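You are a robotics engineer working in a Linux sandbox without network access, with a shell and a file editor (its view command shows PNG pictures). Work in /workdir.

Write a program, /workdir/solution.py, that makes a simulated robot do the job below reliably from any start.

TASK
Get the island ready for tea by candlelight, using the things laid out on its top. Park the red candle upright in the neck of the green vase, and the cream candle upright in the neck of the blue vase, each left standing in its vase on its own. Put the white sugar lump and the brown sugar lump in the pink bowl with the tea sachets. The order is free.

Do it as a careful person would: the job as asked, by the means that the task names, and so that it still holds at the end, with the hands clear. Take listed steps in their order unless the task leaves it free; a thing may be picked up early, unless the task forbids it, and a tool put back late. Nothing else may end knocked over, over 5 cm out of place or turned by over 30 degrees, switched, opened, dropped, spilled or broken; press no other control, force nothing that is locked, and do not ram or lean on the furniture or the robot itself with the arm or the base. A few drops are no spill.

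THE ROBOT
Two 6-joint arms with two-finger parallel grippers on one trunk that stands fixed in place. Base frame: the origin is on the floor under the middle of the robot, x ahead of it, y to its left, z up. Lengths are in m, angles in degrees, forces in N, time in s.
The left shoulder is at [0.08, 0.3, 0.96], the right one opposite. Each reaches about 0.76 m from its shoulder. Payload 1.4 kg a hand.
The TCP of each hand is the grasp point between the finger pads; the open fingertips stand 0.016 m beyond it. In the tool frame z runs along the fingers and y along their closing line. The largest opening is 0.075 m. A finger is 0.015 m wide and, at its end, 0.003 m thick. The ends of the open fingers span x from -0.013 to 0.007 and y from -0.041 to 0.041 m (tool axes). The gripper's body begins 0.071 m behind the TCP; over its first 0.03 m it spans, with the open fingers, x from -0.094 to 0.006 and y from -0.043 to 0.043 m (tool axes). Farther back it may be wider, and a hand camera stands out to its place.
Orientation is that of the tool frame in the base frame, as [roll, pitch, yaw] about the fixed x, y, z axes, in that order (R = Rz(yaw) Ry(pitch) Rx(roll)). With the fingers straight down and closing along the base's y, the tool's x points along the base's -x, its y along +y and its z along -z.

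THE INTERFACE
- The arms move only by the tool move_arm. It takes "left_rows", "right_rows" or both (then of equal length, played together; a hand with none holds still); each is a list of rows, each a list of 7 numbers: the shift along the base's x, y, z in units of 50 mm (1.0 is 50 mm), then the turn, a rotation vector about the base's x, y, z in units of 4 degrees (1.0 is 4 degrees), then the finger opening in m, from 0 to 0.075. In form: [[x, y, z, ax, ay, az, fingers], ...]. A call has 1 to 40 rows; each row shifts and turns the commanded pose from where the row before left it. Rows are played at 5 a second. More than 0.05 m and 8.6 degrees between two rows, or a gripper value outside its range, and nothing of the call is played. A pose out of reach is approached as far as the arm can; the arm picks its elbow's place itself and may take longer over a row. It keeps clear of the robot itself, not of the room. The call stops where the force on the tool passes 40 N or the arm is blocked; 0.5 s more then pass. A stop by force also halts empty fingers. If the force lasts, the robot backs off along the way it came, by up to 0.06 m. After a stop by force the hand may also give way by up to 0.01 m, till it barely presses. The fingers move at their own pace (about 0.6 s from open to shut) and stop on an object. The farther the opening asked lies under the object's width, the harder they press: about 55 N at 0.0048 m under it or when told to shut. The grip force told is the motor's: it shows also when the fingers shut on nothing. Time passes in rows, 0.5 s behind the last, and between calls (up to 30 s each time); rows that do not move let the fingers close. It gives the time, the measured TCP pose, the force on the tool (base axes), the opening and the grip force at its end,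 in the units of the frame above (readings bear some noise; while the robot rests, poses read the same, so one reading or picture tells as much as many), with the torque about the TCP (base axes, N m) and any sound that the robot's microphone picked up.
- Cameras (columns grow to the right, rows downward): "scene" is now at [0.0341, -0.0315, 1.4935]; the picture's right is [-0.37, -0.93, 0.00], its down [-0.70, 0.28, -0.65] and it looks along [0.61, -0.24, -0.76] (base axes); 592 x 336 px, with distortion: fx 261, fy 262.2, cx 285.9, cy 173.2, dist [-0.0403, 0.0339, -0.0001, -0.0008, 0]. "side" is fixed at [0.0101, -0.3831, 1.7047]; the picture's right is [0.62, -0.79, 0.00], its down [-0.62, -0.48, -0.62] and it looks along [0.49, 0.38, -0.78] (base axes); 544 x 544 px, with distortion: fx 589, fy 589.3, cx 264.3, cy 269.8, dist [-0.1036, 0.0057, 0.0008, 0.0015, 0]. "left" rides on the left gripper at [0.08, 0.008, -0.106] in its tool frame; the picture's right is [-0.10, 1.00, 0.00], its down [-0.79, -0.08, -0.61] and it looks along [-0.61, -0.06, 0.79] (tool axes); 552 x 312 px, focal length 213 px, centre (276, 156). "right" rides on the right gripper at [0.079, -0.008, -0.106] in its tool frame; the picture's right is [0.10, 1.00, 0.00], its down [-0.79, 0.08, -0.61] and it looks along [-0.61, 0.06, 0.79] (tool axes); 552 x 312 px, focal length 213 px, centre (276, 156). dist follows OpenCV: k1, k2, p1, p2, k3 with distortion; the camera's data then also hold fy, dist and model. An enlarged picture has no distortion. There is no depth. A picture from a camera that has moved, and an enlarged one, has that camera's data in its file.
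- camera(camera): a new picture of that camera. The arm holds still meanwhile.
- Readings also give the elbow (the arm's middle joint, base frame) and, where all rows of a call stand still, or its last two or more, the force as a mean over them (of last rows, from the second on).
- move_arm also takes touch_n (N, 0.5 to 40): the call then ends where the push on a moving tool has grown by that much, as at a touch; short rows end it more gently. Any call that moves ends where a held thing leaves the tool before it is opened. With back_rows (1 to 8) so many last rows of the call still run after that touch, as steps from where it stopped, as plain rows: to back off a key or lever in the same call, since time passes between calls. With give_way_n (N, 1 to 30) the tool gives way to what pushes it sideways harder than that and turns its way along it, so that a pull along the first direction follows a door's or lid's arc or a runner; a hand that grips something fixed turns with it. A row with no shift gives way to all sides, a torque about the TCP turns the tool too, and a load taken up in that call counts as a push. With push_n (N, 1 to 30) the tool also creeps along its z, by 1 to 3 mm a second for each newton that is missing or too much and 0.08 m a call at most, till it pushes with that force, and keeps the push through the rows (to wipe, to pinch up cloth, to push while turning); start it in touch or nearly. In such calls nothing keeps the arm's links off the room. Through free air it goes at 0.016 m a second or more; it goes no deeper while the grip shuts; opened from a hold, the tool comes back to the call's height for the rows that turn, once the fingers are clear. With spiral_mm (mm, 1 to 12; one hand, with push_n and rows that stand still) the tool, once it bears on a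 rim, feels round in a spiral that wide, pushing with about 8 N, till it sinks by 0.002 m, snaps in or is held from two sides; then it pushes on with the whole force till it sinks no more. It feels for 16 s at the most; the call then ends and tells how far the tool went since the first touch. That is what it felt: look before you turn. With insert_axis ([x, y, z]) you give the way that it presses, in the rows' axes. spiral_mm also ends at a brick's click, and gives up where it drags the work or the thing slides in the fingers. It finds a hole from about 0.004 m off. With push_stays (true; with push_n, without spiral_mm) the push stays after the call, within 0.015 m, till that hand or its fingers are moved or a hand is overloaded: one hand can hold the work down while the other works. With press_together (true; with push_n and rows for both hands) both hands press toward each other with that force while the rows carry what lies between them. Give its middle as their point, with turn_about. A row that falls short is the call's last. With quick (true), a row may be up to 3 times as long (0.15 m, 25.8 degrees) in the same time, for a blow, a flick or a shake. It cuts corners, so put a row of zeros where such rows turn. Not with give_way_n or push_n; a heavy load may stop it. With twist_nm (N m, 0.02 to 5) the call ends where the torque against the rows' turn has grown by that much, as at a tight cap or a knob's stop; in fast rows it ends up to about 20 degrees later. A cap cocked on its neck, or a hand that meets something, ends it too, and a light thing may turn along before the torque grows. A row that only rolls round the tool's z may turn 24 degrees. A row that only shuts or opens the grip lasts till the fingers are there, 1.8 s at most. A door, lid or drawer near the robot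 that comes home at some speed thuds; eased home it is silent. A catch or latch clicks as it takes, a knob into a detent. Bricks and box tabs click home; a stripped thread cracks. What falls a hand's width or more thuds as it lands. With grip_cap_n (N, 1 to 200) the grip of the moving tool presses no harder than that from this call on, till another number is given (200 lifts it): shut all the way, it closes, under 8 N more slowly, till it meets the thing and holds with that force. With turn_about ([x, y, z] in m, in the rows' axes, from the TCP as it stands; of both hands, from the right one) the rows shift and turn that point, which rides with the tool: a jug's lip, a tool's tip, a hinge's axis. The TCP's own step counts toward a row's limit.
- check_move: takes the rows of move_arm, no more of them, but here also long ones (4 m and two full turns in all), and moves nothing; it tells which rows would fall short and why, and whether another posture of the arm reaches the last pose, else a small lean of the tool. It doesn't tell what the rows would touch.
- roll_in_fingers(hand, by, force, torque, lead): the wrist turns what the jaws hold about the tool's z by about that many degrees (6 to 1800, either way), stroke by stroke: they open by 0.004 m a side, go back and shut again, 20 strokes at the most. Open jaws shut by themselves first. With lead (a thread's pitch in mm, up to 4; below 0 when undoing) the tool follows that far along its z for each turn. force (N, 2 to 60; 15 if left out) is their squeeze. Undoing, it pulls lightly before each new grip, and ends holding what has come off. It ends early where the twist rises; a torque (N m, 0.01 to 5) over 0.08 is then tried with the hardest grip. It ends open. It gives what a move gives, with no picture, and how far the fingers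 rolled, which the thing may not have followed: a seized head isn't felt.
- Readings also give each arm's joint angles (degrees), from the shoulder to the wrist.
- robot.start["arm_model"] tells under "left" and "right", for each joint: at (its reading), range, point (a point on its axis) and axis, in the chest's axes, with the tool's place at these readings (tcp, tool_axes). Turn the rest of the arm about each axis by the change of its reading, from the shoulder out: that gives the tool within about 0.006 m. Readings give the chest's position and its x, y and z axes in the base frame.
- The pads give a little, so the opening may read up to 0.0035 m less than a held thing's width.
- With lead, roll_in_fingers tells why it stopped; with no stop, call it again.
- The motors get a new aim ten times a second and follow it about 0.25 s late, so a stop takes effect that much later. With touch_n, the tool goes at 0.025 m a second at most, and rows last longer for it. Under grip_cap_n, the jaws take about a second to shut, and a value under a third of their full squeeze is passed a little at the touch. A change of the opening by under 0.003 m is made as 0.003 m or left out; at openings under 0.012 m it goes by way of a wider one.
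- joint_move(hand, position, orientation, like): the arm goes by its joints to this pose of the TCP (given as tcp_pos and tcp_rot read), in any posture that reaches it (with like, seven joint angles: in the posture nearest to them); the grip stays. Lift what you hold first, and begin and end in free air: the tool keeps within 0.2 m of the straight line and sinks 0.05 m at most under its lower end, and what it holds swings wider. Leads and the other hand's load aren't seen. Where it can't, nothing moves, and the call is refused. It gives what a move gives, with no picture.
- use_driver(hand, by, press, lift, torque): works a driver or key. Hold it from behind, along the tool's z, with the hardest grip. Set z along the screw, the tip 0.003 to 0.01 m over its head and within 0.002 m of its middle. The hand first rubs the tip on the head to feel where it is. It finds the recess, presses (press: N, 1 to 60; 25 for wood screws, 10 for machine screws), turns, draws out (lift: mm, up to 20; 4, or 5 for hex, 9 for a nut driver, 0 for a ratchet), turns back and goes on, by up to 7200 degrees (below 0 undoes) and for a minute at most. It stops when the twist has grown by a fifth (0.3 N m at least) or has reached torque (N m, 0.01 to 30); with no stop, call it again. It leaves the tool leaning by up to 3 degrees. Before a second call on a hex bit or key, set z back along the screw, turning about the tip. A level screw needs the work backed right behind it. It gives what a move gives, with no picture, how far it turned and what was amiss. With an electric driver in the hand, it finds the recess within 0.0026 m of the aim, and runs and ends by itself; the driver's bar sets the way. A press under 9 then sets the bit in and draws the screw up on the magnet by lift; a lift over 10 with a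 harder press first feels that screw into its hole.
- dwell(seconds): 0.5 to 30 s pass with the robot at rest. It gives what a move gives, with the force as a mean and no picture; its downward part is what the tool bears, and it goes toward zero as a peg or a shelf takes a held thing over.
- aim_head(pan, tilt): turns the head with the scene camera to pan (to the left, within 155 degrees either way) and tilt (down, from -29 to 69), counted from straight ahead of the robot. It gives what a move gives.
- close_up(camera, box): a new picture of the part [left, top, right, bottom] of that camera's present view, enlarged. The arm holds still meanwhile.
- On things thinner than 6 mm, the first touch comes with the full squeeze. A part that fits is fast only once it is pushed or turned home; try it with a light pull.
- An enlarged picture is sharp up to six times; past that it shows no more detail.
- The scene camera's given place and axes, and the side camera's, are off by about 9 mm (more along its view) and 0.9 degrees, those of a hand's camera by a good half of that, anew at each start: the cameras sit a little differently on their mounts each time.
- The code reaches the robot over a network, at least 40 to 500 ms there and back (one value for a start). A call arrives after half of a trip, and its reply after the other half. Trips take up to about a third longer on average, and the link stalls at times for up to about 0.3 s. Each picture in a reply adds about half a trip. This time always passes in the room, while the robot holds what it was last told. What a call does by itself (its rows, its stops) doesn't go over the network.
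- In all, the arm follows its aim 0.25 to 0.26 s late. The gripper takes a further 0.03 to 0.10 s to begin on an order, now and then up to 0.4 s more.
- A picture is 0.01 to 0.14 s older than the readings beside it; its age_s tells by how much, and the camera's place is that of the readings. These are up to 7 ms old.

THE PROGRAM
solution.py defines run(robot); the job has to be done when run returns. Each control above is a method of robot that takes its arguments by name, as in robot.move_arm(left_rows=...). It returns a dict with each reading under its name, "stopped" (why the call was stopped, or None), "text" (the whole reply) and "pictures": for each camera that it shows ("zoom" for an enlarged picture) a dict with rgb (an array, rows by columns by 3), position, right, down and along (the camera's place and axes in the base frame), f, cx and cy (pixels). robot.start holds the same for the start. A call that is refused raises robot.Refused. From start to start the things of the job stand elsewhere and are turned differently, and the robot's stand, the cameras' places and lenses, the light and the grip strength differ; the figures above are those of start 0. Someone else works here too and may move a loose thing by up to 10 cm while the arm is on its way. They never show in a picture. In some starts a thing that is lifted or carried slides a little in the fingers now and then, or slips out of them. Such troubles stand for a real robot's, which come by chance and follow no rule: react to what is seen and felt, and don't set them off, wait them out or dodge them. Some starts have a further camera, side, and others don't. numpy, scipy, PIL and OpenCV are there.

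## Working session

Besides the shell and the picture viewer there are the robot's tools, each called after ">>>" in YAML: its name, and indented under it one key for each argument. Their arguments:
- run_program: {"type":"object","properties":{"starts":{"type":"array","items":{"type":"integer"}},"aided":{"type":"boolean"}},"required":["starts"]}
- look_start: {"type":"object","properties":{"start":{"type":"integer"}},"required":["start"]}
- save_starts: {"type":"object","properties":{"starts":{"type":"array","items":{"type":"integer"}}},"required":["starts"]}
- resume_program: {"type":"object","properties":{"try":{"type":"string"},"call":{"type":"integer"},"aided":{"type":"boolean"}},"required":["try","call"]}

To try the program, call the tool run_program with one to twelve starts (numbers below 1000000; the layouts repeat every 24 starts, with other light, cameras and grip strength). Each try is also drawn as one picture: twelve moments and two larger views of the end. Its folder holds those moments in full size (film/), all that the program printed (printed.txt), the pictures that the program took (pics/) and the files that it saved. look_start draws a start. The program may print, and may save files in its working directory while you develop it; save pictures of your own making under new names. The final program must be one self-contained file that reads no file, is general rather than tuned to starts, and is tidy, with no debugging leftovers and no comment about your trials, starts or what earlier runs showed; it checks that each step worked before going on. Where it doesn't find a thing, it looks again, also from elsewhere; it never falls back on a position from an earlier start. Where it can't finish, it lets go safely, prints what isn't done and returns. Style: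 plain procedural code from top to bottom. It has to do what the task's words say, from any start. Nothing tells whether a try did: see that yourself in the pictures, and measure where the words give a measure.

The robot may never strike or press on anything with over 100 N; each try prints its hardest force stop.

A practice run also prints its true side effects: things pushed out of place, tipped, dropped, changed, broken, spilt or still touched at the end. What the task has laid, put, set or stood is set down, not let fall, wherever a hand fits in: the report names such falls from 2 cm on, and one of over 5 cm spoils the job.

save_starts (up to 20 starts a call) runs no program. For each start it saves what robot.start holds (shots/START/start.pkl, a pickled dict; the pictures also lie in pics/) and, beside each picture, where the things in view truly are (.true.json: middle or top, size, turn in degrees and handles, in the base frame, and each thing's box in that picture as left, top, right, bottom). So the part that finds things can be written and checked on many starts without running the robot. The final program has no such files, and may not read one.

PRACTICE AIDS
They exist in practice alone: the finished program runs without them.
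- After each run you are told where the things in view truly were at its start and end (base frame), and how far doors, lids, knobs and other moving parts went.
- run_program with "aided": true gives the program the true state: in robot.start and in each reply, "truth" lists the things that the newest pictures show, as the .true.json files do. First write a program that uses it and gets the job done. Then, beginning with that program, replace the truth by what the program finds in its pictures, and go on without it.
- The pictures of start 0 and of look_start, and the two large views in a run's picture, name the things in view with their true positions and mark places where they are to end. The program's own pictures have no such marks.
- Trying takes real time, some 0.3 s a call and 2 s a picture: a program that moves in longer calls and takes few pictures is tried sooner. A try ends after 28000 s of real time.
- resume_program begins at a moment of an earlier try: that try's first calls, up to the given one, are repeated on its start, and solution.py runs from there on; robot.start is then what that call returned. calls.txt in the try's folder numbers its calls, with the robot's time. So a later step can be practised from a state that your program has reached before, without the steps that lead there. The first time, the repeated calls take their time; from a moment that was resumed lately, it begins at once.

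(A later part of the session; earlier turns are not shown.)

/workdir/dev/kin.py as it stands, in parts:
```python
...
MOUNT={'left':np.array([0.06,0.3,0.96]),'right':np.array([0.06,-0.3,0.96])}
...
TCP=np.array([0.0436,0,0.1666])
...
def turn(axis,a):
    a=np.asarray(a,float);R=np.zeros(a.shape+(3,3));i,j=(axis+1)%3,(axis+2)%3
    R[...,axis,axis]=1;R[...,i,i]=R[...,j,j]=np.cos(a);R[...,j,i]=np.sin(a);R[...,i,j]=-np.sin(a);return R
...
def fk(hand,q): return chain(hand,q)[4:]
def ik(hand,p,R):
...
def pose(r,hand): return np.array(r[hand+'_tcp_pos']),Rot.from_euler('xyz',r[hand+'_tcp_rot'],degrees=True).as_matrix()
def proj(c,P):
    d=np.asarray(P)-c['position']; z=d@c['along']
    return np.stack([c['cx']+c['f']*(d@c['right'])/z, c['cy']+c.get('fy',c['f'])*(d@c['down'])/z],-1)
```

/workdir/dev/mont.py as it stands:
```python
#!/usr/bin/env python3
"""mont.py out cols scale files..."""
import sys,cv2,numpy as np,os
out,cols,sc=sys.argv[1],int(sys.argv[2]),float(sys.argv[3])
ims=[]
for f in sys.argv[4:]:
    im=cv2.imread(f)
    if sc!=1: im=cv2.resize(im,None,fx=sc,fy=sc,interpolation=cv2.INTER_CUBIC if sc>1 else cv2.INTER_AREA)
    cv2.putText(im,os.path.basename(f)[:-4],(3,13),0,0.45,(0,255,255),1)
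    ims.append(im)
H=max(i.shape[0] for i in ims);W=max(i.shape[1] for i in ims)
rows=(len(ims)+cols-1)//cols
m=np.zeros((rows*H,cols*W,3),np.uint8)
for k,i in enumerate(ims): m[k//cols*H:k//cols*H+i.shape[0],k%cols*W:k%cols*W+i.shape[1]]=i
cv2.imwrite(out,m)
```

>>> run_program:
  starts: [0]

```text
start 0: the program ran to its end; ended at 51 s after 45 calls; force stops 0; side effects: none; picture: runs/004_start0/film.png
truly, at the start (base frame, m): dinner candle middle [0.495, -0.14, 0.92], turned -180.0 degrees; dinner candle middle [0.495, -0.06, 0.92], turned -180.0 degrees; vase top [0.55, 0.04, 0.914], turned -180.0 degrees; sugar lump middle [0.485, 0.054, 0.917], turned 90.0 degrees; tea bowl middle [0.768, -0.105, 0.955], turned 180.0 degrees; brown sugar lump middle [0.383, -0.27, 0.917], turned -94.0 degrees; vase middle [0.55, -0.25, 0.99], turned -180.0 degrees; vase middle [0.55, 0.04, 0.99], turned -180.0 degrees; near island cupboard door middle [0.375, -0.175, 0.508], turned to 0.0 degrees (shut 0.0, open 100.0)
truly, at the end (base frame, m): dinner candle middle [0.495, -0.14, 0.92], turned -180.0 degrees; dinner candle middle [0.495, -0.06, 0.92], turned -180.0 degrees; vase top [0.55, 0.04, 0.914], turned -180.0 degrees; sugar lump middle [0.485, 0.054, 0.917], turned 90.0 degrees; tea bowl middle [0.768, -0.105, 0.955], turned 180.0 degrees; brown sugar lump middle [0.383, -0.27, 0.917], turned -94.0 degrees; vase middle [0.55, -0.25, 0.99], turned -180.0 degrees
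truly, parts that move: near island cupboard door turns from 0 (shut) to 100 (open) degrees: 0 at the start, 0 to 0 on the way, 0 at the end; rear left hob knob turns from 0 (shut) to 150 (open) degrees: 0 at the start, 0 to 0 on the way, 0 at the end
left q [ 35. -10.  70.  85.   0.   0.] qerr [-0.   0.1 -0.1  0.2 -0.2  0.1] perr [-0.5339  0.1423 -0.5885] F [0.2, 0.5, 1.5] None [-35.0, -9.8, 0.0, 69.9, 85.2, 90.1, -0.1] []
right q [-15. -10.  70.  85.   0.   0.] qerr [-0.1  0.4 -0.1 -0.  -0.  -0.3] perr [ 1.7281 -1.0006 -1.2885] F [2.4, -0.4, 3.5] None [-15.1, -9.6, 0.0, 70.0, 84.8, 90.0, -0.3] []
right q [-15.  10.  70.  75.   0.   0.] qerr [ 0.1 -0.8  0.3  0.1 -0.1 -0.2] perr [-2.7253  1.3512  2.7003] F [-2.6, 0.5, -1.5] None [-15.0, 9.4, 0.0, 70.1, 75.2, 89.9, -0.2] []
right q [-15.   0.  75.  30. -80.   0.] qerr [-0.2  0.5 -0.5  2.1  0.4 -1.6] perr [ 1.8132 -1.8182 -3.9412] F [-2.5, 2.4, -4.3] None [-15.1, 0.5, 0.0, 74.4, 32.0, 10.4, -1.4] []
right q [-15.   0.  75.  30. -80.  45.] qerr [ 0.1  0.3 -0.2  1.  -0.  -1.4] perr [ 0.8627  0.0758 -2.4343] F [-2.4, 1.0, -5.5] None [-14.9, 0.3, 0.0, 74.7, 30.9, 10.0, 43.7] []
right q [-15.   0.  75.  30. -80.  90.] qerr [ 0.  -0.2  1.  -1.8  0.1  1.1] perr [ 1.415  -0.245  -1.2686] F [2.8, -2.2, 5.7] None [-15.0, -0.1, 0.0, 75.8, 28.5, 10.1, 90.9] []
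right q [-15.   0.  75.  30. -80. -45.] qerr [-0.1 -0.1  0.1 -0.2  0.1  0.6] perr [ 0.0787 -0.6012 -0.318 ] F [2.0, -0.9, 1.1] None [-15.0, 0.0, 0.0, 74.9, 30.0, 10.2, -44.5] []
right q [-15.   0.  75.  30. -80. -90.] qerr [ 0.1  0.1  0.2  0.5  0.3 -0.3] perr [ 1.1114  0.05   -3.1425] F [1.6, -2.0, 0.3] None [-14.8, -0.1, 0.0, 75.4, 30.3, 10.4, -90.1] []
right q [-15.   0.  75.  30. -80. -45.] qerr [ 0.1  0.1 -0.5  1.7  0.2 -1.3] perr [-0.7213  0.4988 -0.618 ] F [-4.1, 2.9, -5.5] None [-14.9, 0.0, 0.0, 74.6, 31.5, 10.2, -46.1] []
right q [-15.   0.  75.  30. -80.  45.] qerr [-0.   0.1 -0.1  0.1  0.  -0.1] perr [ 0.2627 -0.1242  0.1657] F [1.5, -1.0, 1.6] None [-14.9, 0.1, 0.0, 74.7, 30.1, 10.1, 45.0] []
right q [ -15.    0.   75.   30.  -80. -115.] qerr [ 0.1  0.6 -1.1  1.8  0.3 -0.8] perr [ 1.4747 -0.2066 -0.682 ] F [-0.5, 0.7, -1.1] None [-14.9, 0.3, 0.0, 74.3, 31.4, 10.4, -115.6] []
```

```bash
cd /workdir; python3 - <<'E'
import sys,pickle,cv2; sys.path.insert(0,'dev')
from kin import *
log=pickle.load(open('runs/004_start0/log.pkl','rb'))
ims=[]
for e in log:
    if e[0]=='geo':
        z=e[2]; im=(255*(z['rgb']/255.)**0.6).astype(np.uint8)[...,::-1].copy(); p,R=pose(e[1],'right')
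        for k,col in enumerate([(0,0,255),(0,255,0),(255,0,0)]):
            a,b=proj(z,np.array([p,p+0.03*R[:,k]])); cv2.line(im,tuple(a.astype(int)),tuple(b.astype(int)),col,1)
        for P in [[0.08,-0.008,-0.106],-TCP]:
            cv2.circle(im,tuple(proj(z,p+R@P).astype(int)),3,(0,255,255),-1)
        ims.append(im)
ims.append(ims[0]*0)
cv2.imwrite('/tmp/v/a.png',np.vstack([np.hstack(ims[r*3:r*3+3]) for r in range(3)]))
ims=[(255*(e[2]['rgb']/255.)**0.6).astype(np.uint8)[...,::-1] for e in log if e[0]=='fing']
print([e[1]['right_gripper_width'] for e in log if e[0]=='fing'])
cv2.imwrite('/tmp/v/b.png',np.vstack([np.hstack(ims[r*2:r*2+2]) for r in range(2)]))
E
```

```text
[0.075, 0.0499, 0.02, 0.0]
```

View /tmp/v/a.png

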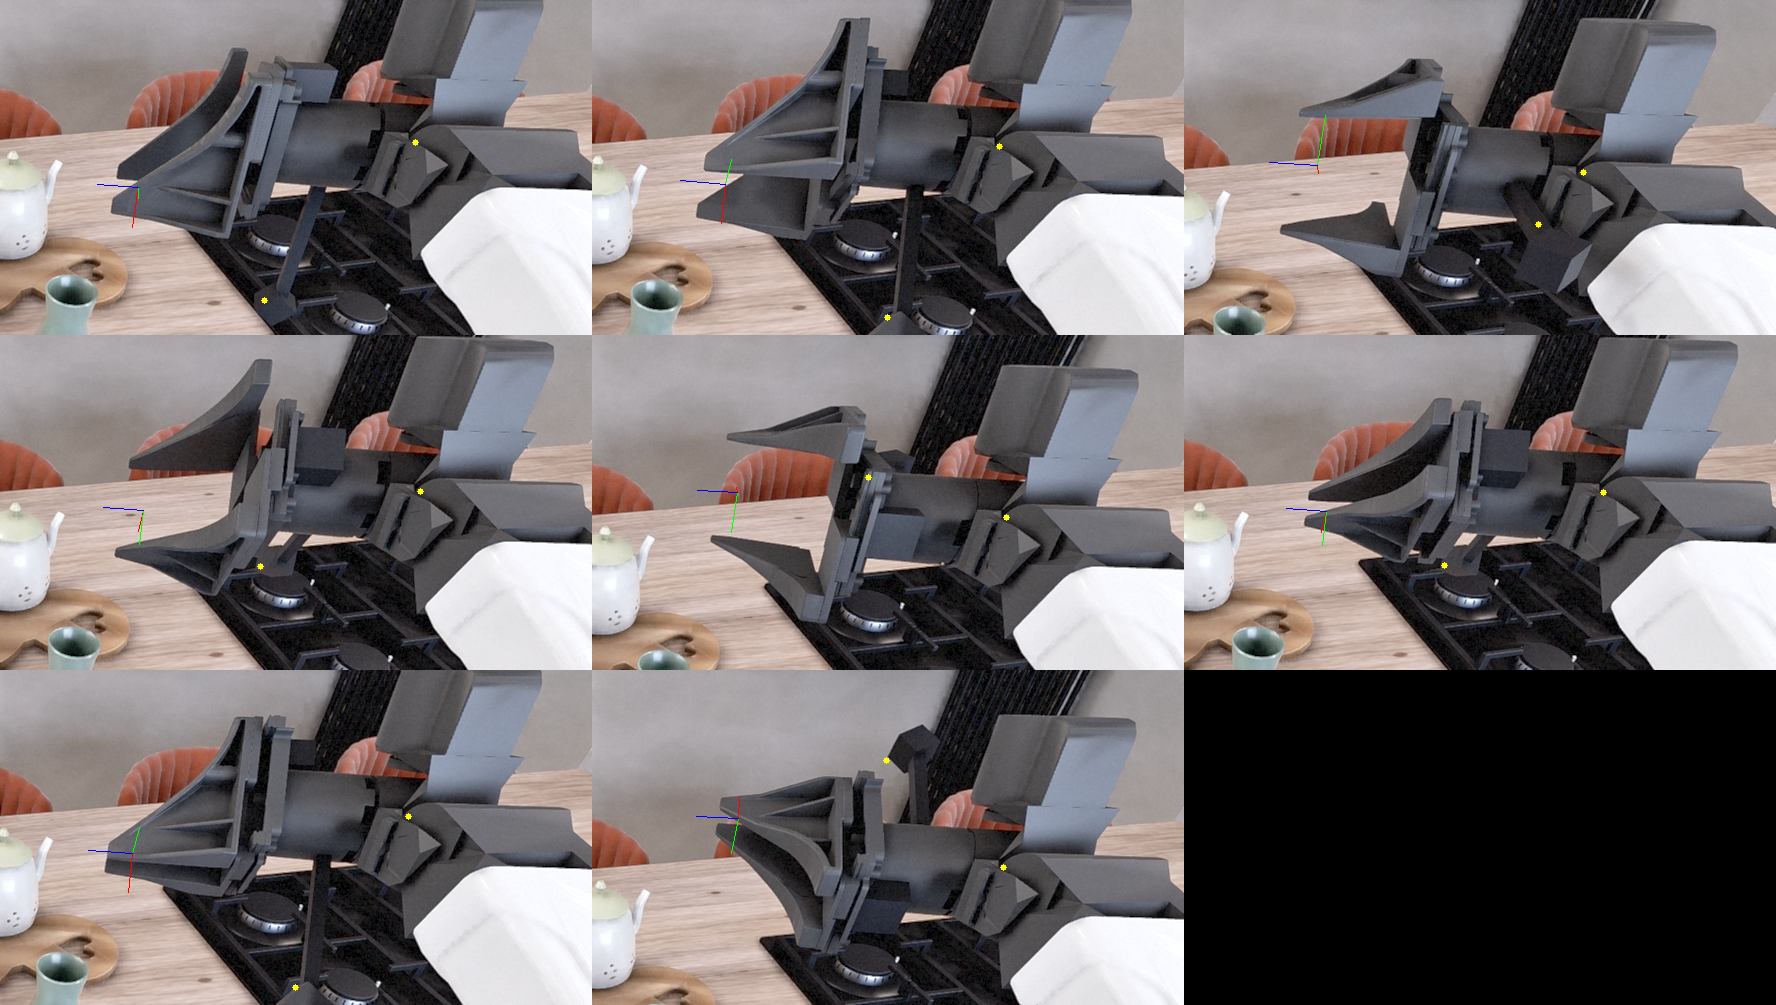

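View /tmp/v/b.png

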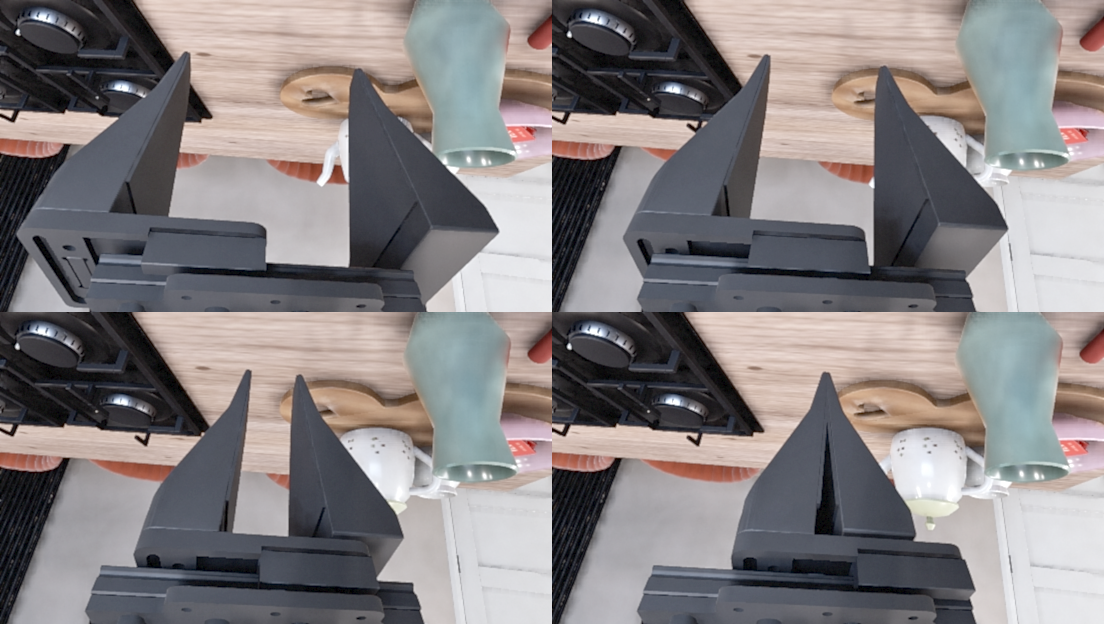

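```bash
cd /workdir; cat > /tmp/grid.py <<'E'
import sys,pickle,cv2; sys.path.insert(0,'dev')
from kin import *
log=pickle.load(open('runs/004_start0/log.pkl','rb'))
geo=[e for e in log if e[0]=='geo']
def warp(e,origin,a,b,ra,rb,s=3500):
    z=e[2]; p,R=pose(e[1],'right'); im=(255*(z['rgb']/255.)**0.55).astype(np.uint8)[...,::-1]
    A,B=np.meshgrid(np.arange(ra[0],ra[1],1/s),np.arange(rb[0],rb[1],1/s))
    P=np.array(origin)+A[...,None]*np.array(a)+B[...,None]*np.array(b)
    u=proj(z,p+P@R.T).astype(np.float32); o=cv2.remap(im,u[...,0],u[...,1],cv2.INTER_CUBIC)
    for v in np.arange(-0.3,0.3,0.02):
        x=int((v-ra[0])*s); cv2.line(o,(x,0),(x,o.shape[0]),(0,255,255) if abs(v)<1e-6 else (0,160,0),1); cv2.putText(o,'%d'%round(v*1000),(x+2,12),0,0.4,(0,0,255),1)
        y=int((v-rb[0])*s); cv2.line(o,(0,y),(o.shape[1],y),(0,255,255) if abs(v)<1e-6 else (0,160,0),1); cv2.putText(o,'%d'%round(v*1000),(2,y-2),0,0.4,(0,0,255),1)
    print(R.T@(z['position']-p))
    return o
a=warp(geo[6],[0,0.012,0],[0,0,1],[1,0,0],(-0.2,0.04),(-0.12,0.11))
b=warp(geo[0],[0,0.0,0],[0,0,1],[1,0,0],(-0.2,0.04),(-0.12,0.11))
cv2.imwrite('/tmp/v/a.png',np.hstack([a,b]))
a=warp(geo[2],[0,0,0],[0,0,1],[0,1,0],(-0.2,0.04),(-0.1,0.1))
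b=warp(geo[3],[-0.04,0.0,0],[0,0,1],[0,1,0],(-0.2,0.04),(-0.1,0.1))
cv2.imwrite('/tmp/v/b.png',np.hstack([a,b]))
E
python3 /tmp/grid.py
```

```text
[0.24203341 0.38309652 0.02430277]
[-0.11146982  0.47726532  0.02027209]
[0.4307557  0.06955182 0.02406891]
[-0.42497145  0.28876458  0.02331132]
```

View /tmp/v/a.png

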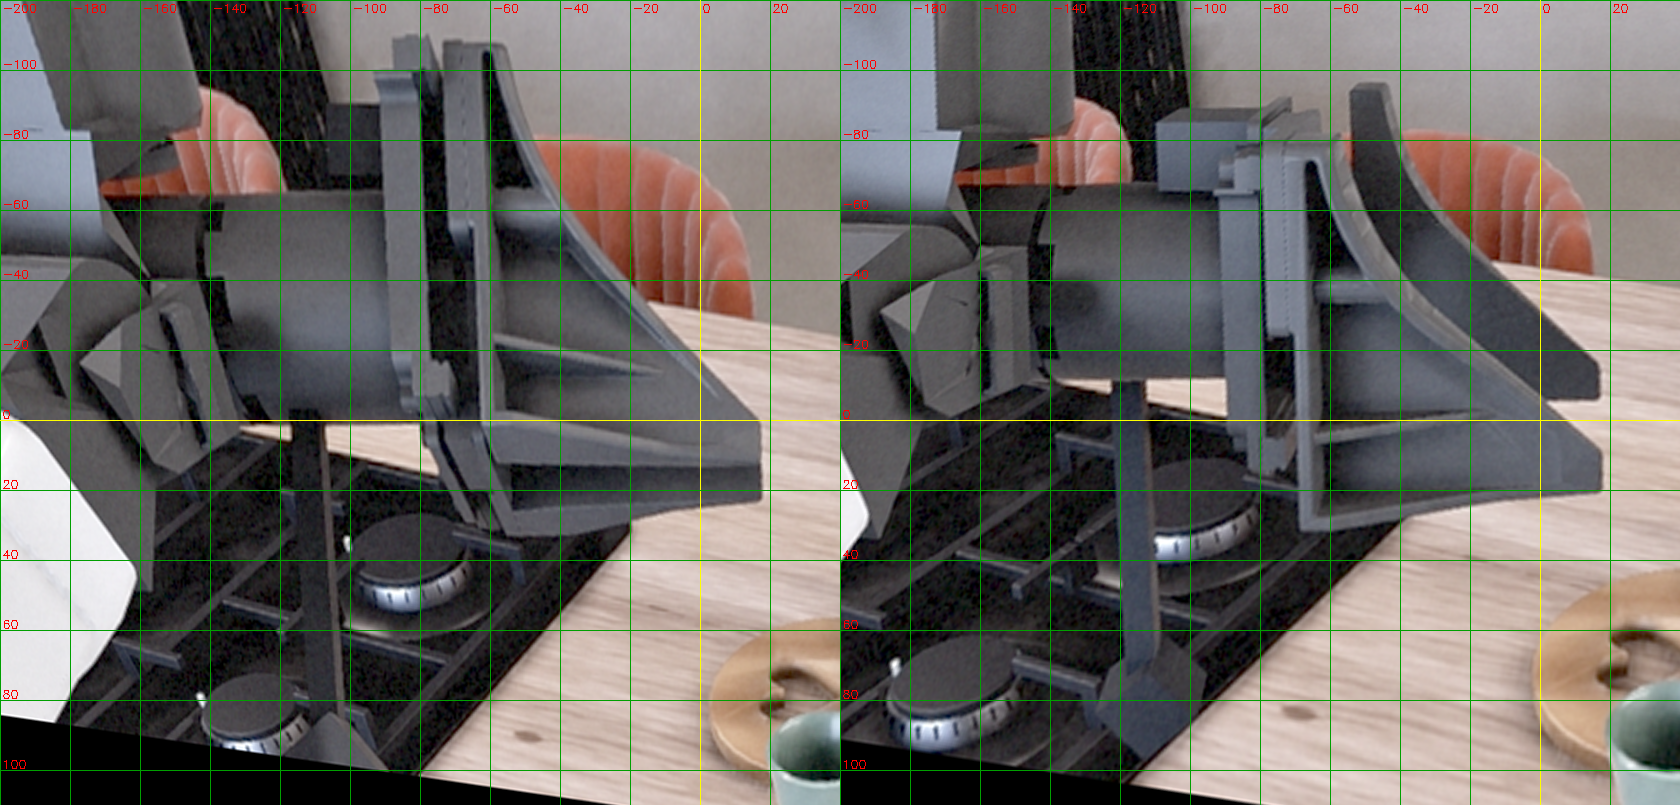

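```bash
cd /workdir
cat > /tmp/feas.py <<'E'
import sys; sys.path.insert(0,'dev')
from kin import *
# reach of upright candle: best joint slack over tool azimuth, for grasp angle alpha (signed: + = base on camera side)
def frame(d,a,alpha):
    # d: tip->base dir, a: unit normal to it from hand to candle
    s=np.sign(alpha);al=np.radians(abs(alpha))
    z=np.cos(al)*d+np.sin(al)*a; x=s*(np.sin(al)*d-np.cos(al)*a)
    return np.stack([x,np.cross(z,x),z],-1)
for alpha in [-90,-70,-55,70,80,90,100,110,120]:
  out=[]
  for z in [1.26,1.085]:
    best=0
    for r in np.arange(0.3,0.8,0.005):
        psi=np.radians(np.arange(-180,180,3)); a=np.stack([np.cos(psi),np.sin(psi),0*psi],-1); d=np.tile([0,0,-1.],(len(psi),1))
        q,sl=ik('right',np.array([0.06+r,-0.3,z]),frame(d,a,alpha))
        if sl.max()>np.radians(3): best=r
    out.append(round(best,3))
  print(alpha,out)
E
python3 /tmp/feas.py
```

```text
-90 [0, 0]
-70 [np.float64(0.37), np.float64(0.555)]
-55 [0, np.float64(0.55)]
70 [np.float64(0.525), np.float64(0.68)]
80 [np.float64(0.59), np.float64(0.72)]
90 [np.float64(0.645), np.float64(0.745)]
100 [np.float64(0.68), np.float64(0.76)]
110 [np.float64(0.705), np.float64(0.765)]
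120 [np.float64(0.715), np.float64(0.76)]
```

```bash
cd /workdir; cat > /tmp/col.py <<'E'
import sys,pickle,json,cv2; sys.path.insert(0,'dev')
from kin import *
np.set_printoptions(precision=2,suppress=True,linewidth=200)
def feat(rgb):
    l=np.log(rgb.astype(np.float32)+8)
    return np.stack([l[...,0]-l[...,1],l[...,2]-l[...,1],l.mean(-1)],-1)
S={}
for i in range(40):
  s=pickle.load(open(f'shots/{i}/start.pkl','rb'))
  for cam in ['scene','side']:
    if cam not in s['pictures']: continue
    c=s['pictures'][cam]; F=feat(c['rgb'])
    T=json.load(open(f'shots/{i}/pics/000_{cam}.true.json'))['things']
    T=[t for t in T if 'box' in t and 'centre' in t]
    cs=[t for t in T if t['name']=='dinner candle']
    if len(cs)<2: continue
    b=np.array([t['box'] for t in cs]); x0,y0=b[:,:2].min(0); x1,y1=b[:,2:].max(0)
    wood=np.median(F[max(y0,0):y1,max(x0,0):x1].reshape(-1,3),0); S.setdefault('wood_abs',[]).append(wood)
    for t in T:
        b=t['box']; u,v=int(round((b[0]+b[2])/2-.5)),int(round((b[1]+b[3])/2-.5))
        n=t['name']
        if n not in('dinner candle','vase','sugar lump','brown sugar lump','tea bowl'): continue
        if n=='tea bowl': v=int(b[1]+0.14*(b[3]-b[1])); u=int(b[0]+0.35*(b[2]-b[0]))
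        if not(1<u<F.shape[1]-2 and 1<v<F.shape[0]-2): continue
        f=np.median(F[v-1:v+2,u-1:u+2].reshape(-1,3),0)-wood
        if n=='dinner candle': n='red' if f[0]>0.3 else 'cream'
        if n=='vase': n='blue' if f[1]>0.3 else 'green'
        S.setdefault(n,[]).append(f)
for n,v in S.items():
    v=np.array(v); print(n,len(v)); print(np.percentile(v,[3,10,50,90,97],axis=0).T)
E
python3 /tmp/col.py
python3 - <<'E'
import pickle,cv2,numpy as np
def feat(rgb):
    l=np.log(cv2.GaussianBlur(rgb.astype(np.float32),(0,0),0.8)+8)
    return np.stack([l[...,0]-l[...,1],l[...,2]-l[...,1],l.mean(-1)],-1)
im=cv2.imread('/workdir/runs/003_start0/pics/014_zoom.png')[...,::-1]
F=feat(im); F-=np.median(F[200:300,200:550].reshape(-1,3),0)
g=lambda a,s:cv2.cvtColor(np.clip(128+a*s,0,255).astype(np.uint8),cv2.COLOR_GRAY2BGR)
cv2.imwrite('/tmp/v/a.png',np.vstack([np.hstack([im[...,::-1],g(F[...,0],400)]),np.hstack([g(F[...,1],400),g(F[...,2],150)])]))
E
```

```text
wood_abs 80
[[ 0.12  0.15  0.19  0.23  0.25]
 [-0.1  -0.1  -0.07 -0.03 -0.01]
 [ 4.48  4.62  4.82  4.95  5.  ]]
red 78
[[ 0.49  0.61  0.74  0.81  0.84]
 [-0.06 -0.06 -0.03  0.03  0.05]
 [-0.56 -0.52 -0.43 -0.24 -0.17]]
cream 82
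[[-0.18 -0.17 -0.15 -0.12 -0.1 ]
 [-0.    0.01  0.03  0.05  0.11]
 [-0.44  0.45  0.57  0.64  0.75]]
sugar lump 76
[[-0.2  -0.19 -0.17 -0.12 -0.09]
 [ 0.    0.03  0.07  0.09  0.1 ]
 [ 0.13  0.48  0.63  0.75  0.89]]
tea bowl 80
[[-0.13 -0.11 -0.04  0.09  0.11]
 [ 0.04  0.06  0.14  0.16  0.17]
 [-0.    0.1   0.45  0.6   0.7 ]]
brown sugar lump 78
[[ 0.1   0.14  0.21  0.3   0.4 ]
 [-0.6  -0.46 -0.36 -0.3  -0.27]
 [-0.92 -0.48 -0.28  0.11  0.26]]
green 89
[[-0.41 -0.39 -0.36 -0.25 -0.22]
 [-0.12 -0.08  0.06  0.24  0.28]
 [-0.98 -0.84 -0.08  0.04  0.15]]
blue 67
[[-0.51 -0.5  -0.48 -0.4  -0.37]
 [ 0.3   0.32  0.43  0.45  0.47]
 [-0.42 -0.38 -0.16 -0.07 -0.05]]
```

View /tmp/v/a.png

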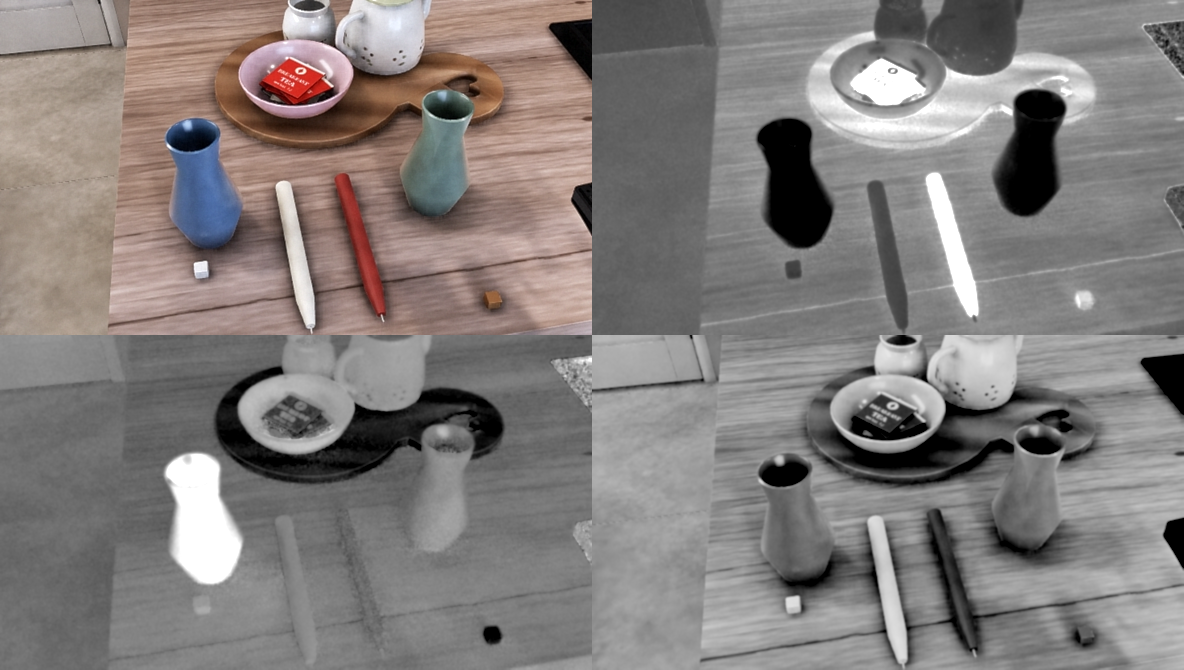

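```bash
cd /workdir; cat > dev/prof.py <<'E'
import sys,pickle,cv2,json; sys.path.insert(0,'dev')
from kin import *
from scipy.optimize import least_squares
from scipy.ndimage import map_coordinates
np.set_printoptions(precision=4,suppress=True,linewidth=200)
def load(f):
    c=json.load(open(f+'.json')); c={k:(np.array(v) if isinstance(v,list) else v) for k,v in c.items()}
    c['rgb']=cv2.imread(f+'.png')[...,::-1].copy(); return c
def feat(rgb):
    l=np.log(cv2.GaussianBlur(rgb.astype(np.float32),(0,0),0.7)+8)
    return np.stack([l[...,0]-l[...,1],l[...,2]-l[...,1],l.mean(-1)*0.35],-1)
def moved(c,x):
    D=Rot.from_rotvec(x[3:]).as_matrix(); o=dict(c); o['position']=c['position']+x[:3]
    for k in('right','down','along'): o[k]=D@c[k]
    return o
A=np.linspace(0,2*np.pi,72,endpoint=False)
def rings(prof): return np.concatenate([np.stack([r*np.cos(A),r*np.sin(A),0*A+h],-1) for h,r in prof])
def samples(c,pieces,step=3):
    U=[proj(c,p) for p in pieces]; H=[cv2.convexHull(u.astype(np.float32),returnPoints=False)[:,0] for u in U]
    out=[];base=0
    for k,(u,h) in enumerate(zip(U,H)):
        j=np.roll(h,-1); L=np.linalg.norm(u[j]-u[h],axis=1); cum=np.r_[0,np.cumsum(L)]
        s=np.arange(0,cum[-1],step); e=np.searchsorted(cum,s,'right')-1; t=(s-cum[e])/L[e]
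        p=u[h[e]]+(u[j[e]]-u[h[e]])*t[:,None]; d=(u[j[e]]-u[h[e]])/L[e,None]; n=np.stack([d[:,1],-d[:,0]],-1)
        n*=np.sign(((p-u.mean(0))*n).sum(1))[:,None]
        keep=np.ones(len(p),bool)
        for m in range(len(U)):
            if m!=k:
                poly=U[m][H[m]].astype(np.float32); keep&=np.array([cv2.pointPolygonTest(poly,tuple(map(float,x)),True)<-1 for x in p])
        keep&=(p>6).all(1)&(p<np.array(c['rgb'].shape[1::-1])-6).all(1)
        out.append((h[e][keep]+base,j[e][keep]+base,t[keep],p[keep],n[keep])); base+=len(u)
    return [np.concatenate(x) for x in zip(*out)]
def edges(c,p,n,K):
    o=np.arange(-K,K+.1,0.5); q=p[:,None]+o[None,:,None]*n[:,None]
    v=np.stack([map_coordinates(c['F'][...,k],[q[...,1],q[...,0]],order=1,mode='nearest') for k in range(3)],-1)
    g=np.linalg.norm(v[:,2:]-v[:,:-2],axis=-1); b=np.clip(g.argmax(1),1,g.shape[1]-2); r=np.arange(len(p))
    den=g[r,b-1]-2*g[r,b]+g[r,b+1]; sub=np.clip(0.5*(g[r,b-1]-g[r,b+1])/np.minimum(den,-1e-6),-1,1)
    return p+n*(o[1:-1][b]+0.5*sub)[:,None]
if __name__=='__main__':
  P='runs/003_start0/pics/'
  V={k:load(P+'%03d_zoom'%k) for k in [7,8,9,11,12,13,14,16,17]}
  for c in V.values(): c['F']=feat(c['rgb'])
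  x0=np.r_[np.zeros(12), 0.024,0.05,0.045,0.125,0.023,0.03, 0.39,0.565,0.595,0.005,0.6,0.083,0.983,0.955,0.068]
  def model(x):
    rf,hb,rb,hn,rn,rm,_,xs,xt,rt,xb,R,zr,z2,r2=x[12:]
    m={}
    for n,y in(('blue',0.04),('green',-0.25)):
        m[n]=[rings([(0,rf),(hb,rb),(hn,rn)])+[0.55,y,0.91],rings([(hn,rn),(0.161,rm)])+[0.55,y,0.91]]
    for n,y in(('cream',-0.06),('red',-0.14)):
        r=rings([(0,0.01),(xs-0.39,0.01),(xt-0.39,rt)]); m[n]=[np.stack([xb-r[:,2],y+r[:,0],0.92+r[:,1]],-1)]
    cube=np.array([[a,b,c] for a in(-.0075,.0075) for b in(-.0075,.0075) for c in(-.0065,.0065)])
    m['white']=[cube@turn(2,np.radians(90)).T+[0.485,0.054,0.917]]; m['brown']=[cube@turn(2,np.radians(-94)).T+[0.383,-0.27,0.917]]
    m['bowl']=[rings([(zr,R),(z2,r2)])+[0.768,-0.105,0]]
    return m
  use=[(7,'blue'),(7,'white'),(8,'green'),(9,'cream'),(9,'red'),(12,'cream'),(12,'red'),(13,'brown'),(11,'bowl'),(16,'blue'),(16,'white'),(17,'bowl'),(14,'bowl'),(14,'blue'),(14,'green')]
  x=x0.copy()
  # coarse start from clicked lump pixels
  def cam(k,x): return moved(V[k],x[:6] if k<15 else x[6:12])
  pts=[(7,[0.485,0.054,0.917],[303,299]),(13,[0.383,-0.27,0.917],[291,155]),(7,[0.55,0.04,1.071],[290,88]),(8,[0.55,-0.25,1.071],[309,88]),(11,[0.768,-0.105,0.983],[301,150]),(16,[0.55,0.04,1.071],[290,154]),(16,[0.485,0.054,0.917],[156,519]),(17,[0.768,-0.105,0.983],[287,284])]
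  x[:12]=least_squares(lambda y:np.r_[np.concatenate([proj(cam(k,y),np.array(p))-u for k,p,u in pts]),y/np.tile([.009]*3+[.016]*3,2)],x[:12]).x
  print(x[:12])
  for K in [10,8,6,4,3,3,3]:
    m=model(x); obs=[]
    for k,n in use:
        i,j,t,p,nn=samples(cam(k,x),m[n]); obs.append((k,n,i,j,t,nn,edges(V[k],p,nn,K)))
    def res(x):
        m=model(x); r=[]
        for k,n,i,j,t,nn,e in obs:
            Pn=np.concatenate(m[n]); r.append(((proj(cam(k,x),Pn[i]+(Pn[j]-Pn[i])*t[:,None])-e)*nn).sum(1))
        return np.r_[np.concatenate(r),(x-x0)/np.r_[np.tile([.009]*3+[.016]*3,2),[0.02]*15]*0.5]
    s=least_squares(res,x,loss='cauchy',f_scale=max(0.7,K/5),x_scale=0.01); x=s.x
    print(K,np.median(abs(s.fun)),x[12:])
  print(x[:12]); print('rf,hb,rb,hn,rn,rm,_,xs,xt,rt,xb,R,zr,z2,r2')
  m=model(x); ims=[]
  for k in [7,8,12,11,16,17]:
    im=V[k]['rgb'][...,::-1].copy()
    for kk,n in use:
        if kk==k:
            for p in samples(cam(k,x),m[n],4)[3]: im[int(round(p[1])),int(round(p[0]))]=(0,255,0)
    ims.append(cv2.copyMakeBorder(im,0,544-im.shape[0],0,592-im.shape[1],0) if k>15 else im)
  cv2.imwrite('/tmp/v/a.png',np.vstack([np.hstack(ims[:2]),np.hstack(ims[2:4]),np.hstack(ims[4:])]))
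  np.save('dev/head003.npy',x[:12])
E
python3 dev/prof.py
```

```text
[-0.0148  0.0117  0.0092 -0.0033 -0.0073 -0.01    0.0046 -0.0065  0.0149  0.0025 -0.0026  0.0183]
10 0.6879448905293509 [0.029  0.0456 0.0444 0.1154 0.0229 0.0293 0.39   0.5724 0.6006 0.0057 0.6015 0.0843 0.9822 0.9517 0.069 ]
8 0.5302730863123786 [0.03   0.0474 0.0447 0.1122 0.0228 0.0293 0.39   0.5729 0.6027 0.0054 0.6011 0.0842 0.9812 0.9509 0.0689]
6 0.4835660140210645 [0.03   0.0484 0.0449 0.1122 0.0227 0.0293 0.39   0.5732 0.6053 0.005  0.6011 0.0842 0.9814 0.9504 0.0684]
4 0.4761433862536568 [0.0298 0.0485 0.0449 0.1126 0.0227 0.0295 0.39   0.5737 0.606  0.005  0.6015 0.0841 0.9823 0.9492 0.0668]
3 0.46297188675066014 [0.0298 0.0486 0.045  0.1131 0.0227 0.0296 0.39   0.5739 0.606  0.005  0.6015 0.0841 0.9824 0.9491 0.0666]
3 0.46240689645035027 [0.0298 0.0486 0.045  0.1129 0.0227 0.0296 0.39   0.5741 0.6061 0.005  0.6016 0.0842 0.9825 0.9491 0.0666]
3 0.45874221516978486 [0.0298 0.0485 0.045  0.1132 0.0227 0.0296 0.39   0.574  0.6061 0.005  0.6015 0.0842 0.9825 0.9491 0.0667]
[-0.0082  0.0095  0.0132 -0.0006  0.0038 -0.0093  0.0028 -0.0001  0.0123  0.004  -0.0012  0.0065]
rf,hb,rb,hn,rn,rm,_,xs,xt,rt,xb,R,zr,z2,r2
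```

View /tmp/v/a.png

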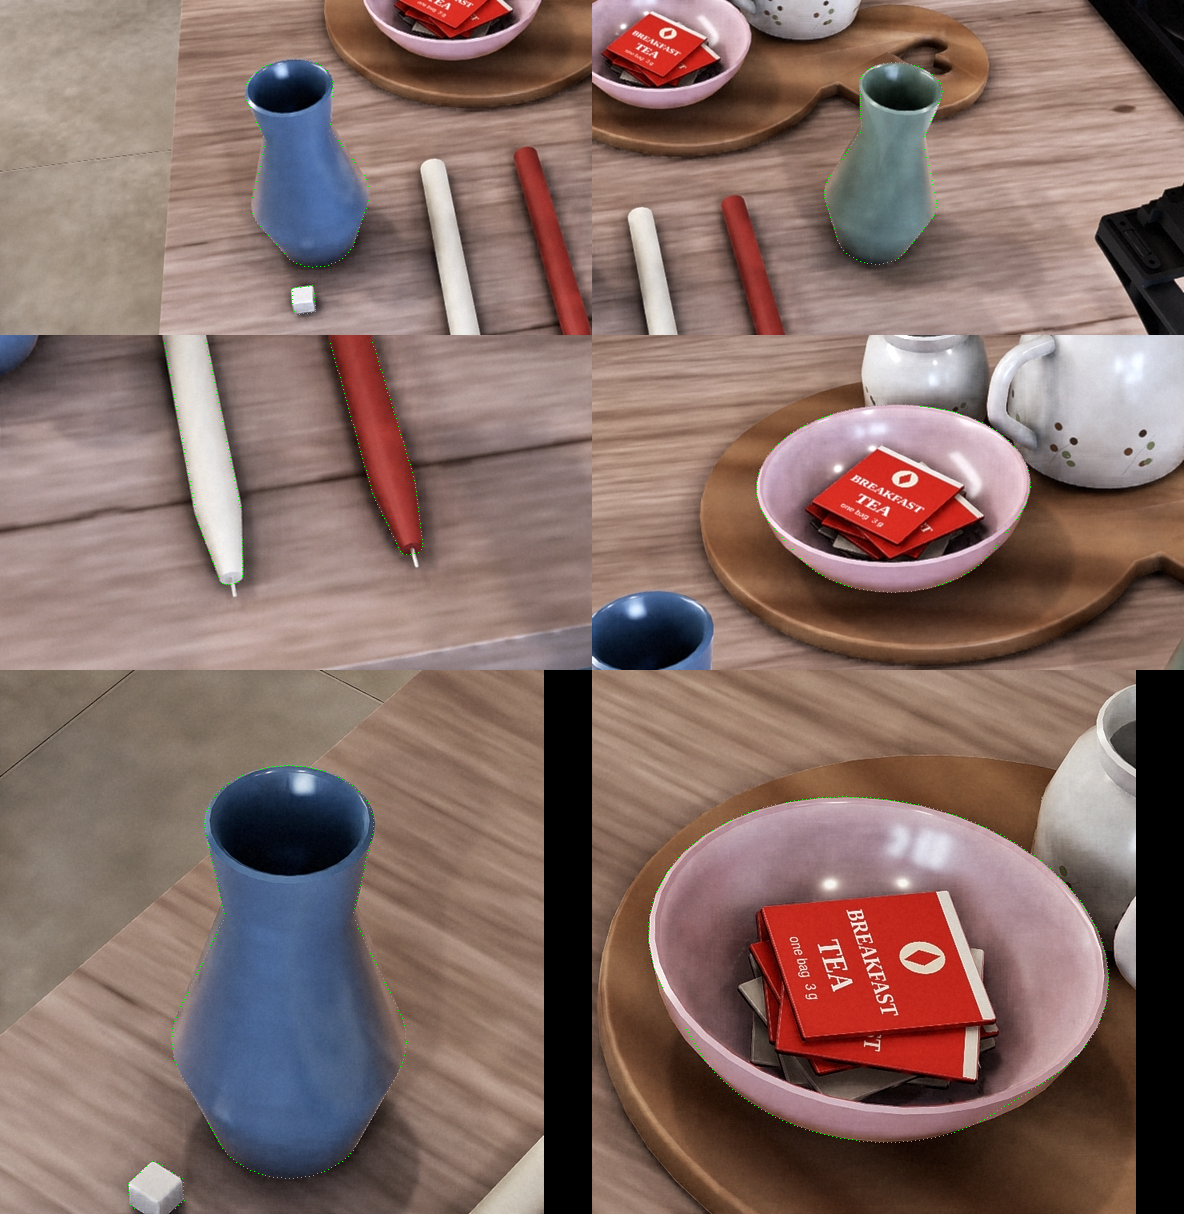

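```bash
cd /workdir; cat > /tmp/tri.py <<'E'
import sys; sys.path.insert(0,'dev')
from prof import *
P='runs/003_start0/pics/'; x=np.load('dev/head003.npy')
a=moved(load(P+'011_zoom'),x[:6]); b=moved(load(P+'017_zoom'),x[6:])
for u,v in [((287,112),(355,221)),((370,151),(404,350)),((301,207),(210,367)),((220,165),(170,238)),((391,181),(384,410))]:
    s=least_squares(lambda p:np.r_[proj(a,p)-u,proj(b,p)-v],[0.77,-0.1,0.96]); print(s.x,s.fun)
# orthophoto from overview
c=moved(load(P+'010_zoom'),x[:6]); d=moved(load(P+'014_zoom'),x[:6])
out=[]
for v,z in((c,0.926),(d,0.91)):
    X,Y=np.meshgrid(np.arange(1.1,0.3,-0.001),np.arange(0.25,-0.65,-0.001),indexing='ij')
    u=proj(v,np.stack([X,Y,0*X+z],-1)).astype(np.float32); o=cv2.remap(v['rgb'][...,::-1],u[...,0],u[...,1],1)
    for t in np.arange(-1,1.2,0.1):
        r=int(round((1.1-t)*1000)); cv2.line(o,(0,r),(900,r),(0,255,0),1); cv2.putText(o,'%.1f'%t,(2,r-2),0,0.4,(0,0,255))
        r=int(round((0.25-t)*1000)); cv2.line(o,(r,0),(r,800),(0,255,0),1); cv2.putText(o,'%.1f'%t,(r+2,12),0,0.4,(0,0,255))
    out.append(o)
cv2.imwrite('/tmp/v/a.png',np.hstack(out))
E
python3 /tmp/tri.py
cat dev/kin.py > solution.py; cat >> solution.py <<'E'
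import pickle
np.set_printoptions(precision=4,suppress=True,linewidth=200)
def run(robot):
    log=[]
    cmd={h:pose(robot.start,h) for h in MOUNT}
    def goq(hand,q1,w,step=6):
        p,R=cmd[hand]; q0=ik(hand,p,R)[0]
        n=max(2,int(np.ceil(np.abs(np.degrees(q1-q0)).max()/step*1.3)))
        P,RR=fk(hand,q0+np.linspace(0,1,n+1)[:,None]*(q1-q0))
        rows=[list((P[i+1]-P[i])/0.05)+list(np.degrees(Rot.from_matrix(RR[i+1]@RR[i].T).as_rotvec())/4)+[w] for i in range(n)]
        for k in range(0,n,40):
            r=robot.move_arm(**{hand+'_rows':rows[k:k+40]})
        cmd[hand]=(P[-1],RR[-1])
        pm,Rm=pose(r,hand)
        print(hand,'q',np.degrees(q1).round(1),'qerr',np.degrees(ik(hand,pm,Rm)[0]-q1).round(1),'perr',((pm-P[-1])*1000).round(1),'F',r[hand+'_contact_force'],r['stopped'],[k for k in r if 'reach' in k])
        return r
    up=[[0,0,0.8,0,0,0,0.075]]*3
    r=robot.move_arm(left_rows=up,right_rows=up)
    for h in cmd: cmd[h]=(cmd[h][0]+[0,0,0.12],cmd[h][1])
    park={'left':np.radians([35,-10,70,85,0,0]),'right':np.radians([-45,-10,70,85,0,0])}
    for h in park: goq(h,park[h],0.075)
    robot.aim_head(pan=-14,tilt=48)
    for box in [[150,90,420,250],[170,130,300,230],[270,130,400,230]]:
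        log.append(('head',robot.close_up(camera='scene',box=box)['pictures']['zoom']))
    rng=np.random.default_rng(1)
    for hand,sg in(('right',1),('left',-1)):
        goq(hand,np.radians([10*sg,-10,65,75,0,0]),0.075)
        for q in [[15,0,70,80,0,0],[15,0,70,80,0,50],[15,0,70,80,0,-50],[15,0,70,80,0,100],[15,0,70,80,0,-100],[15,0,70,80,25,0],[15,0,70,80,-25,0],[25,25,45,75,0,0],[25,45,30,60,0,0],[25,20,60,45,0,0],[25,-20,85,65,0,0],[15,0,70,80,0,0]]:
            q=np.radians(q)*[sg,1,1,1,sg,sg]
            if hand=='left': q[0]-=np.radians(20)
            r=goq(hand,q,0.075)
            c=robot.camera(camera=hand)['pictures'][hand]
            z=robot.close_up(camera=hand,box=[140,0,412,156])['pictures']['zoom']
            log.append((hand,r,c,z))
        goq(hand,park[hand],0.075)
    pickle.dump(log,open('log.pkl','wb'))
E
python3 - <<'E'
import sys; sys.path.insert(0,'/workdir/dev')
from kin import *
for q in [[15,0,70,80,0,0],[15,0,70,80,0,100],[15,0,70,80,25,0],[25,25,45,75,0,0],[25,45,30,60,0,0],[25,20,60,45,0,0],[25,-20,85,65,0,0]]: print(q,fk('right',np.radians(q))[0].round(3),fk('left',np.radians(q)*[-1,1,1,1,-1,-1]-np.radians([20,0,0,0,0,0]))[0].round(3))
E
```

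```text
[ 0.8287 -0.1046  0.9663] [-0.2895 -0.5391 -0.0203  0.3622]
[ 0.7838 -0.1513  0.961 ] [-0.1804 -0.347  -0.0214  0.2276]
[ 0.7309 -0.0993  0.9623] [ 1.0029  1.9463  0.1389 -1.3275]
[ 0.7734 -0.055   0.9697] [ 0.3541  0.6642  0.0299 -0.4637]
[ 0.7555 -0.1593  0.9572] [-0.2278 -0.4452 -0.0328  0.2913]
[15, 0, 70, 80, 0, 0] [ 0.361 -0.219  1.134] [0.316 0.121 1.134]
[15, 0, 70, 80, 0, 100] [ 0.393 -0.166  1.16 ] [0.327 0.06  1.16 ]
[15, 0, 70, 80, 25, 0] [ 0.372 -0.289  1.148] [0.35  0.183 1.148]
[25, 25, 45, 75, 0, 0] [ 0.462 -0.113  1.117] [ 0.374 -0.014  1.117]
[25, 45, 30, 60, 0, 0] [ 0.574 -0.06   1.067] [ 0.461 -0.101  1.067]
[25, 20, 60, 45, 0, 0] [ 0.525 -0.083  1.136] [ 0.423 -0.063  1.136]
[25, -20, 85, 65, 0, 0] [ 0.316 -0.181  1.178] [0.26  0.1   1.178]
```

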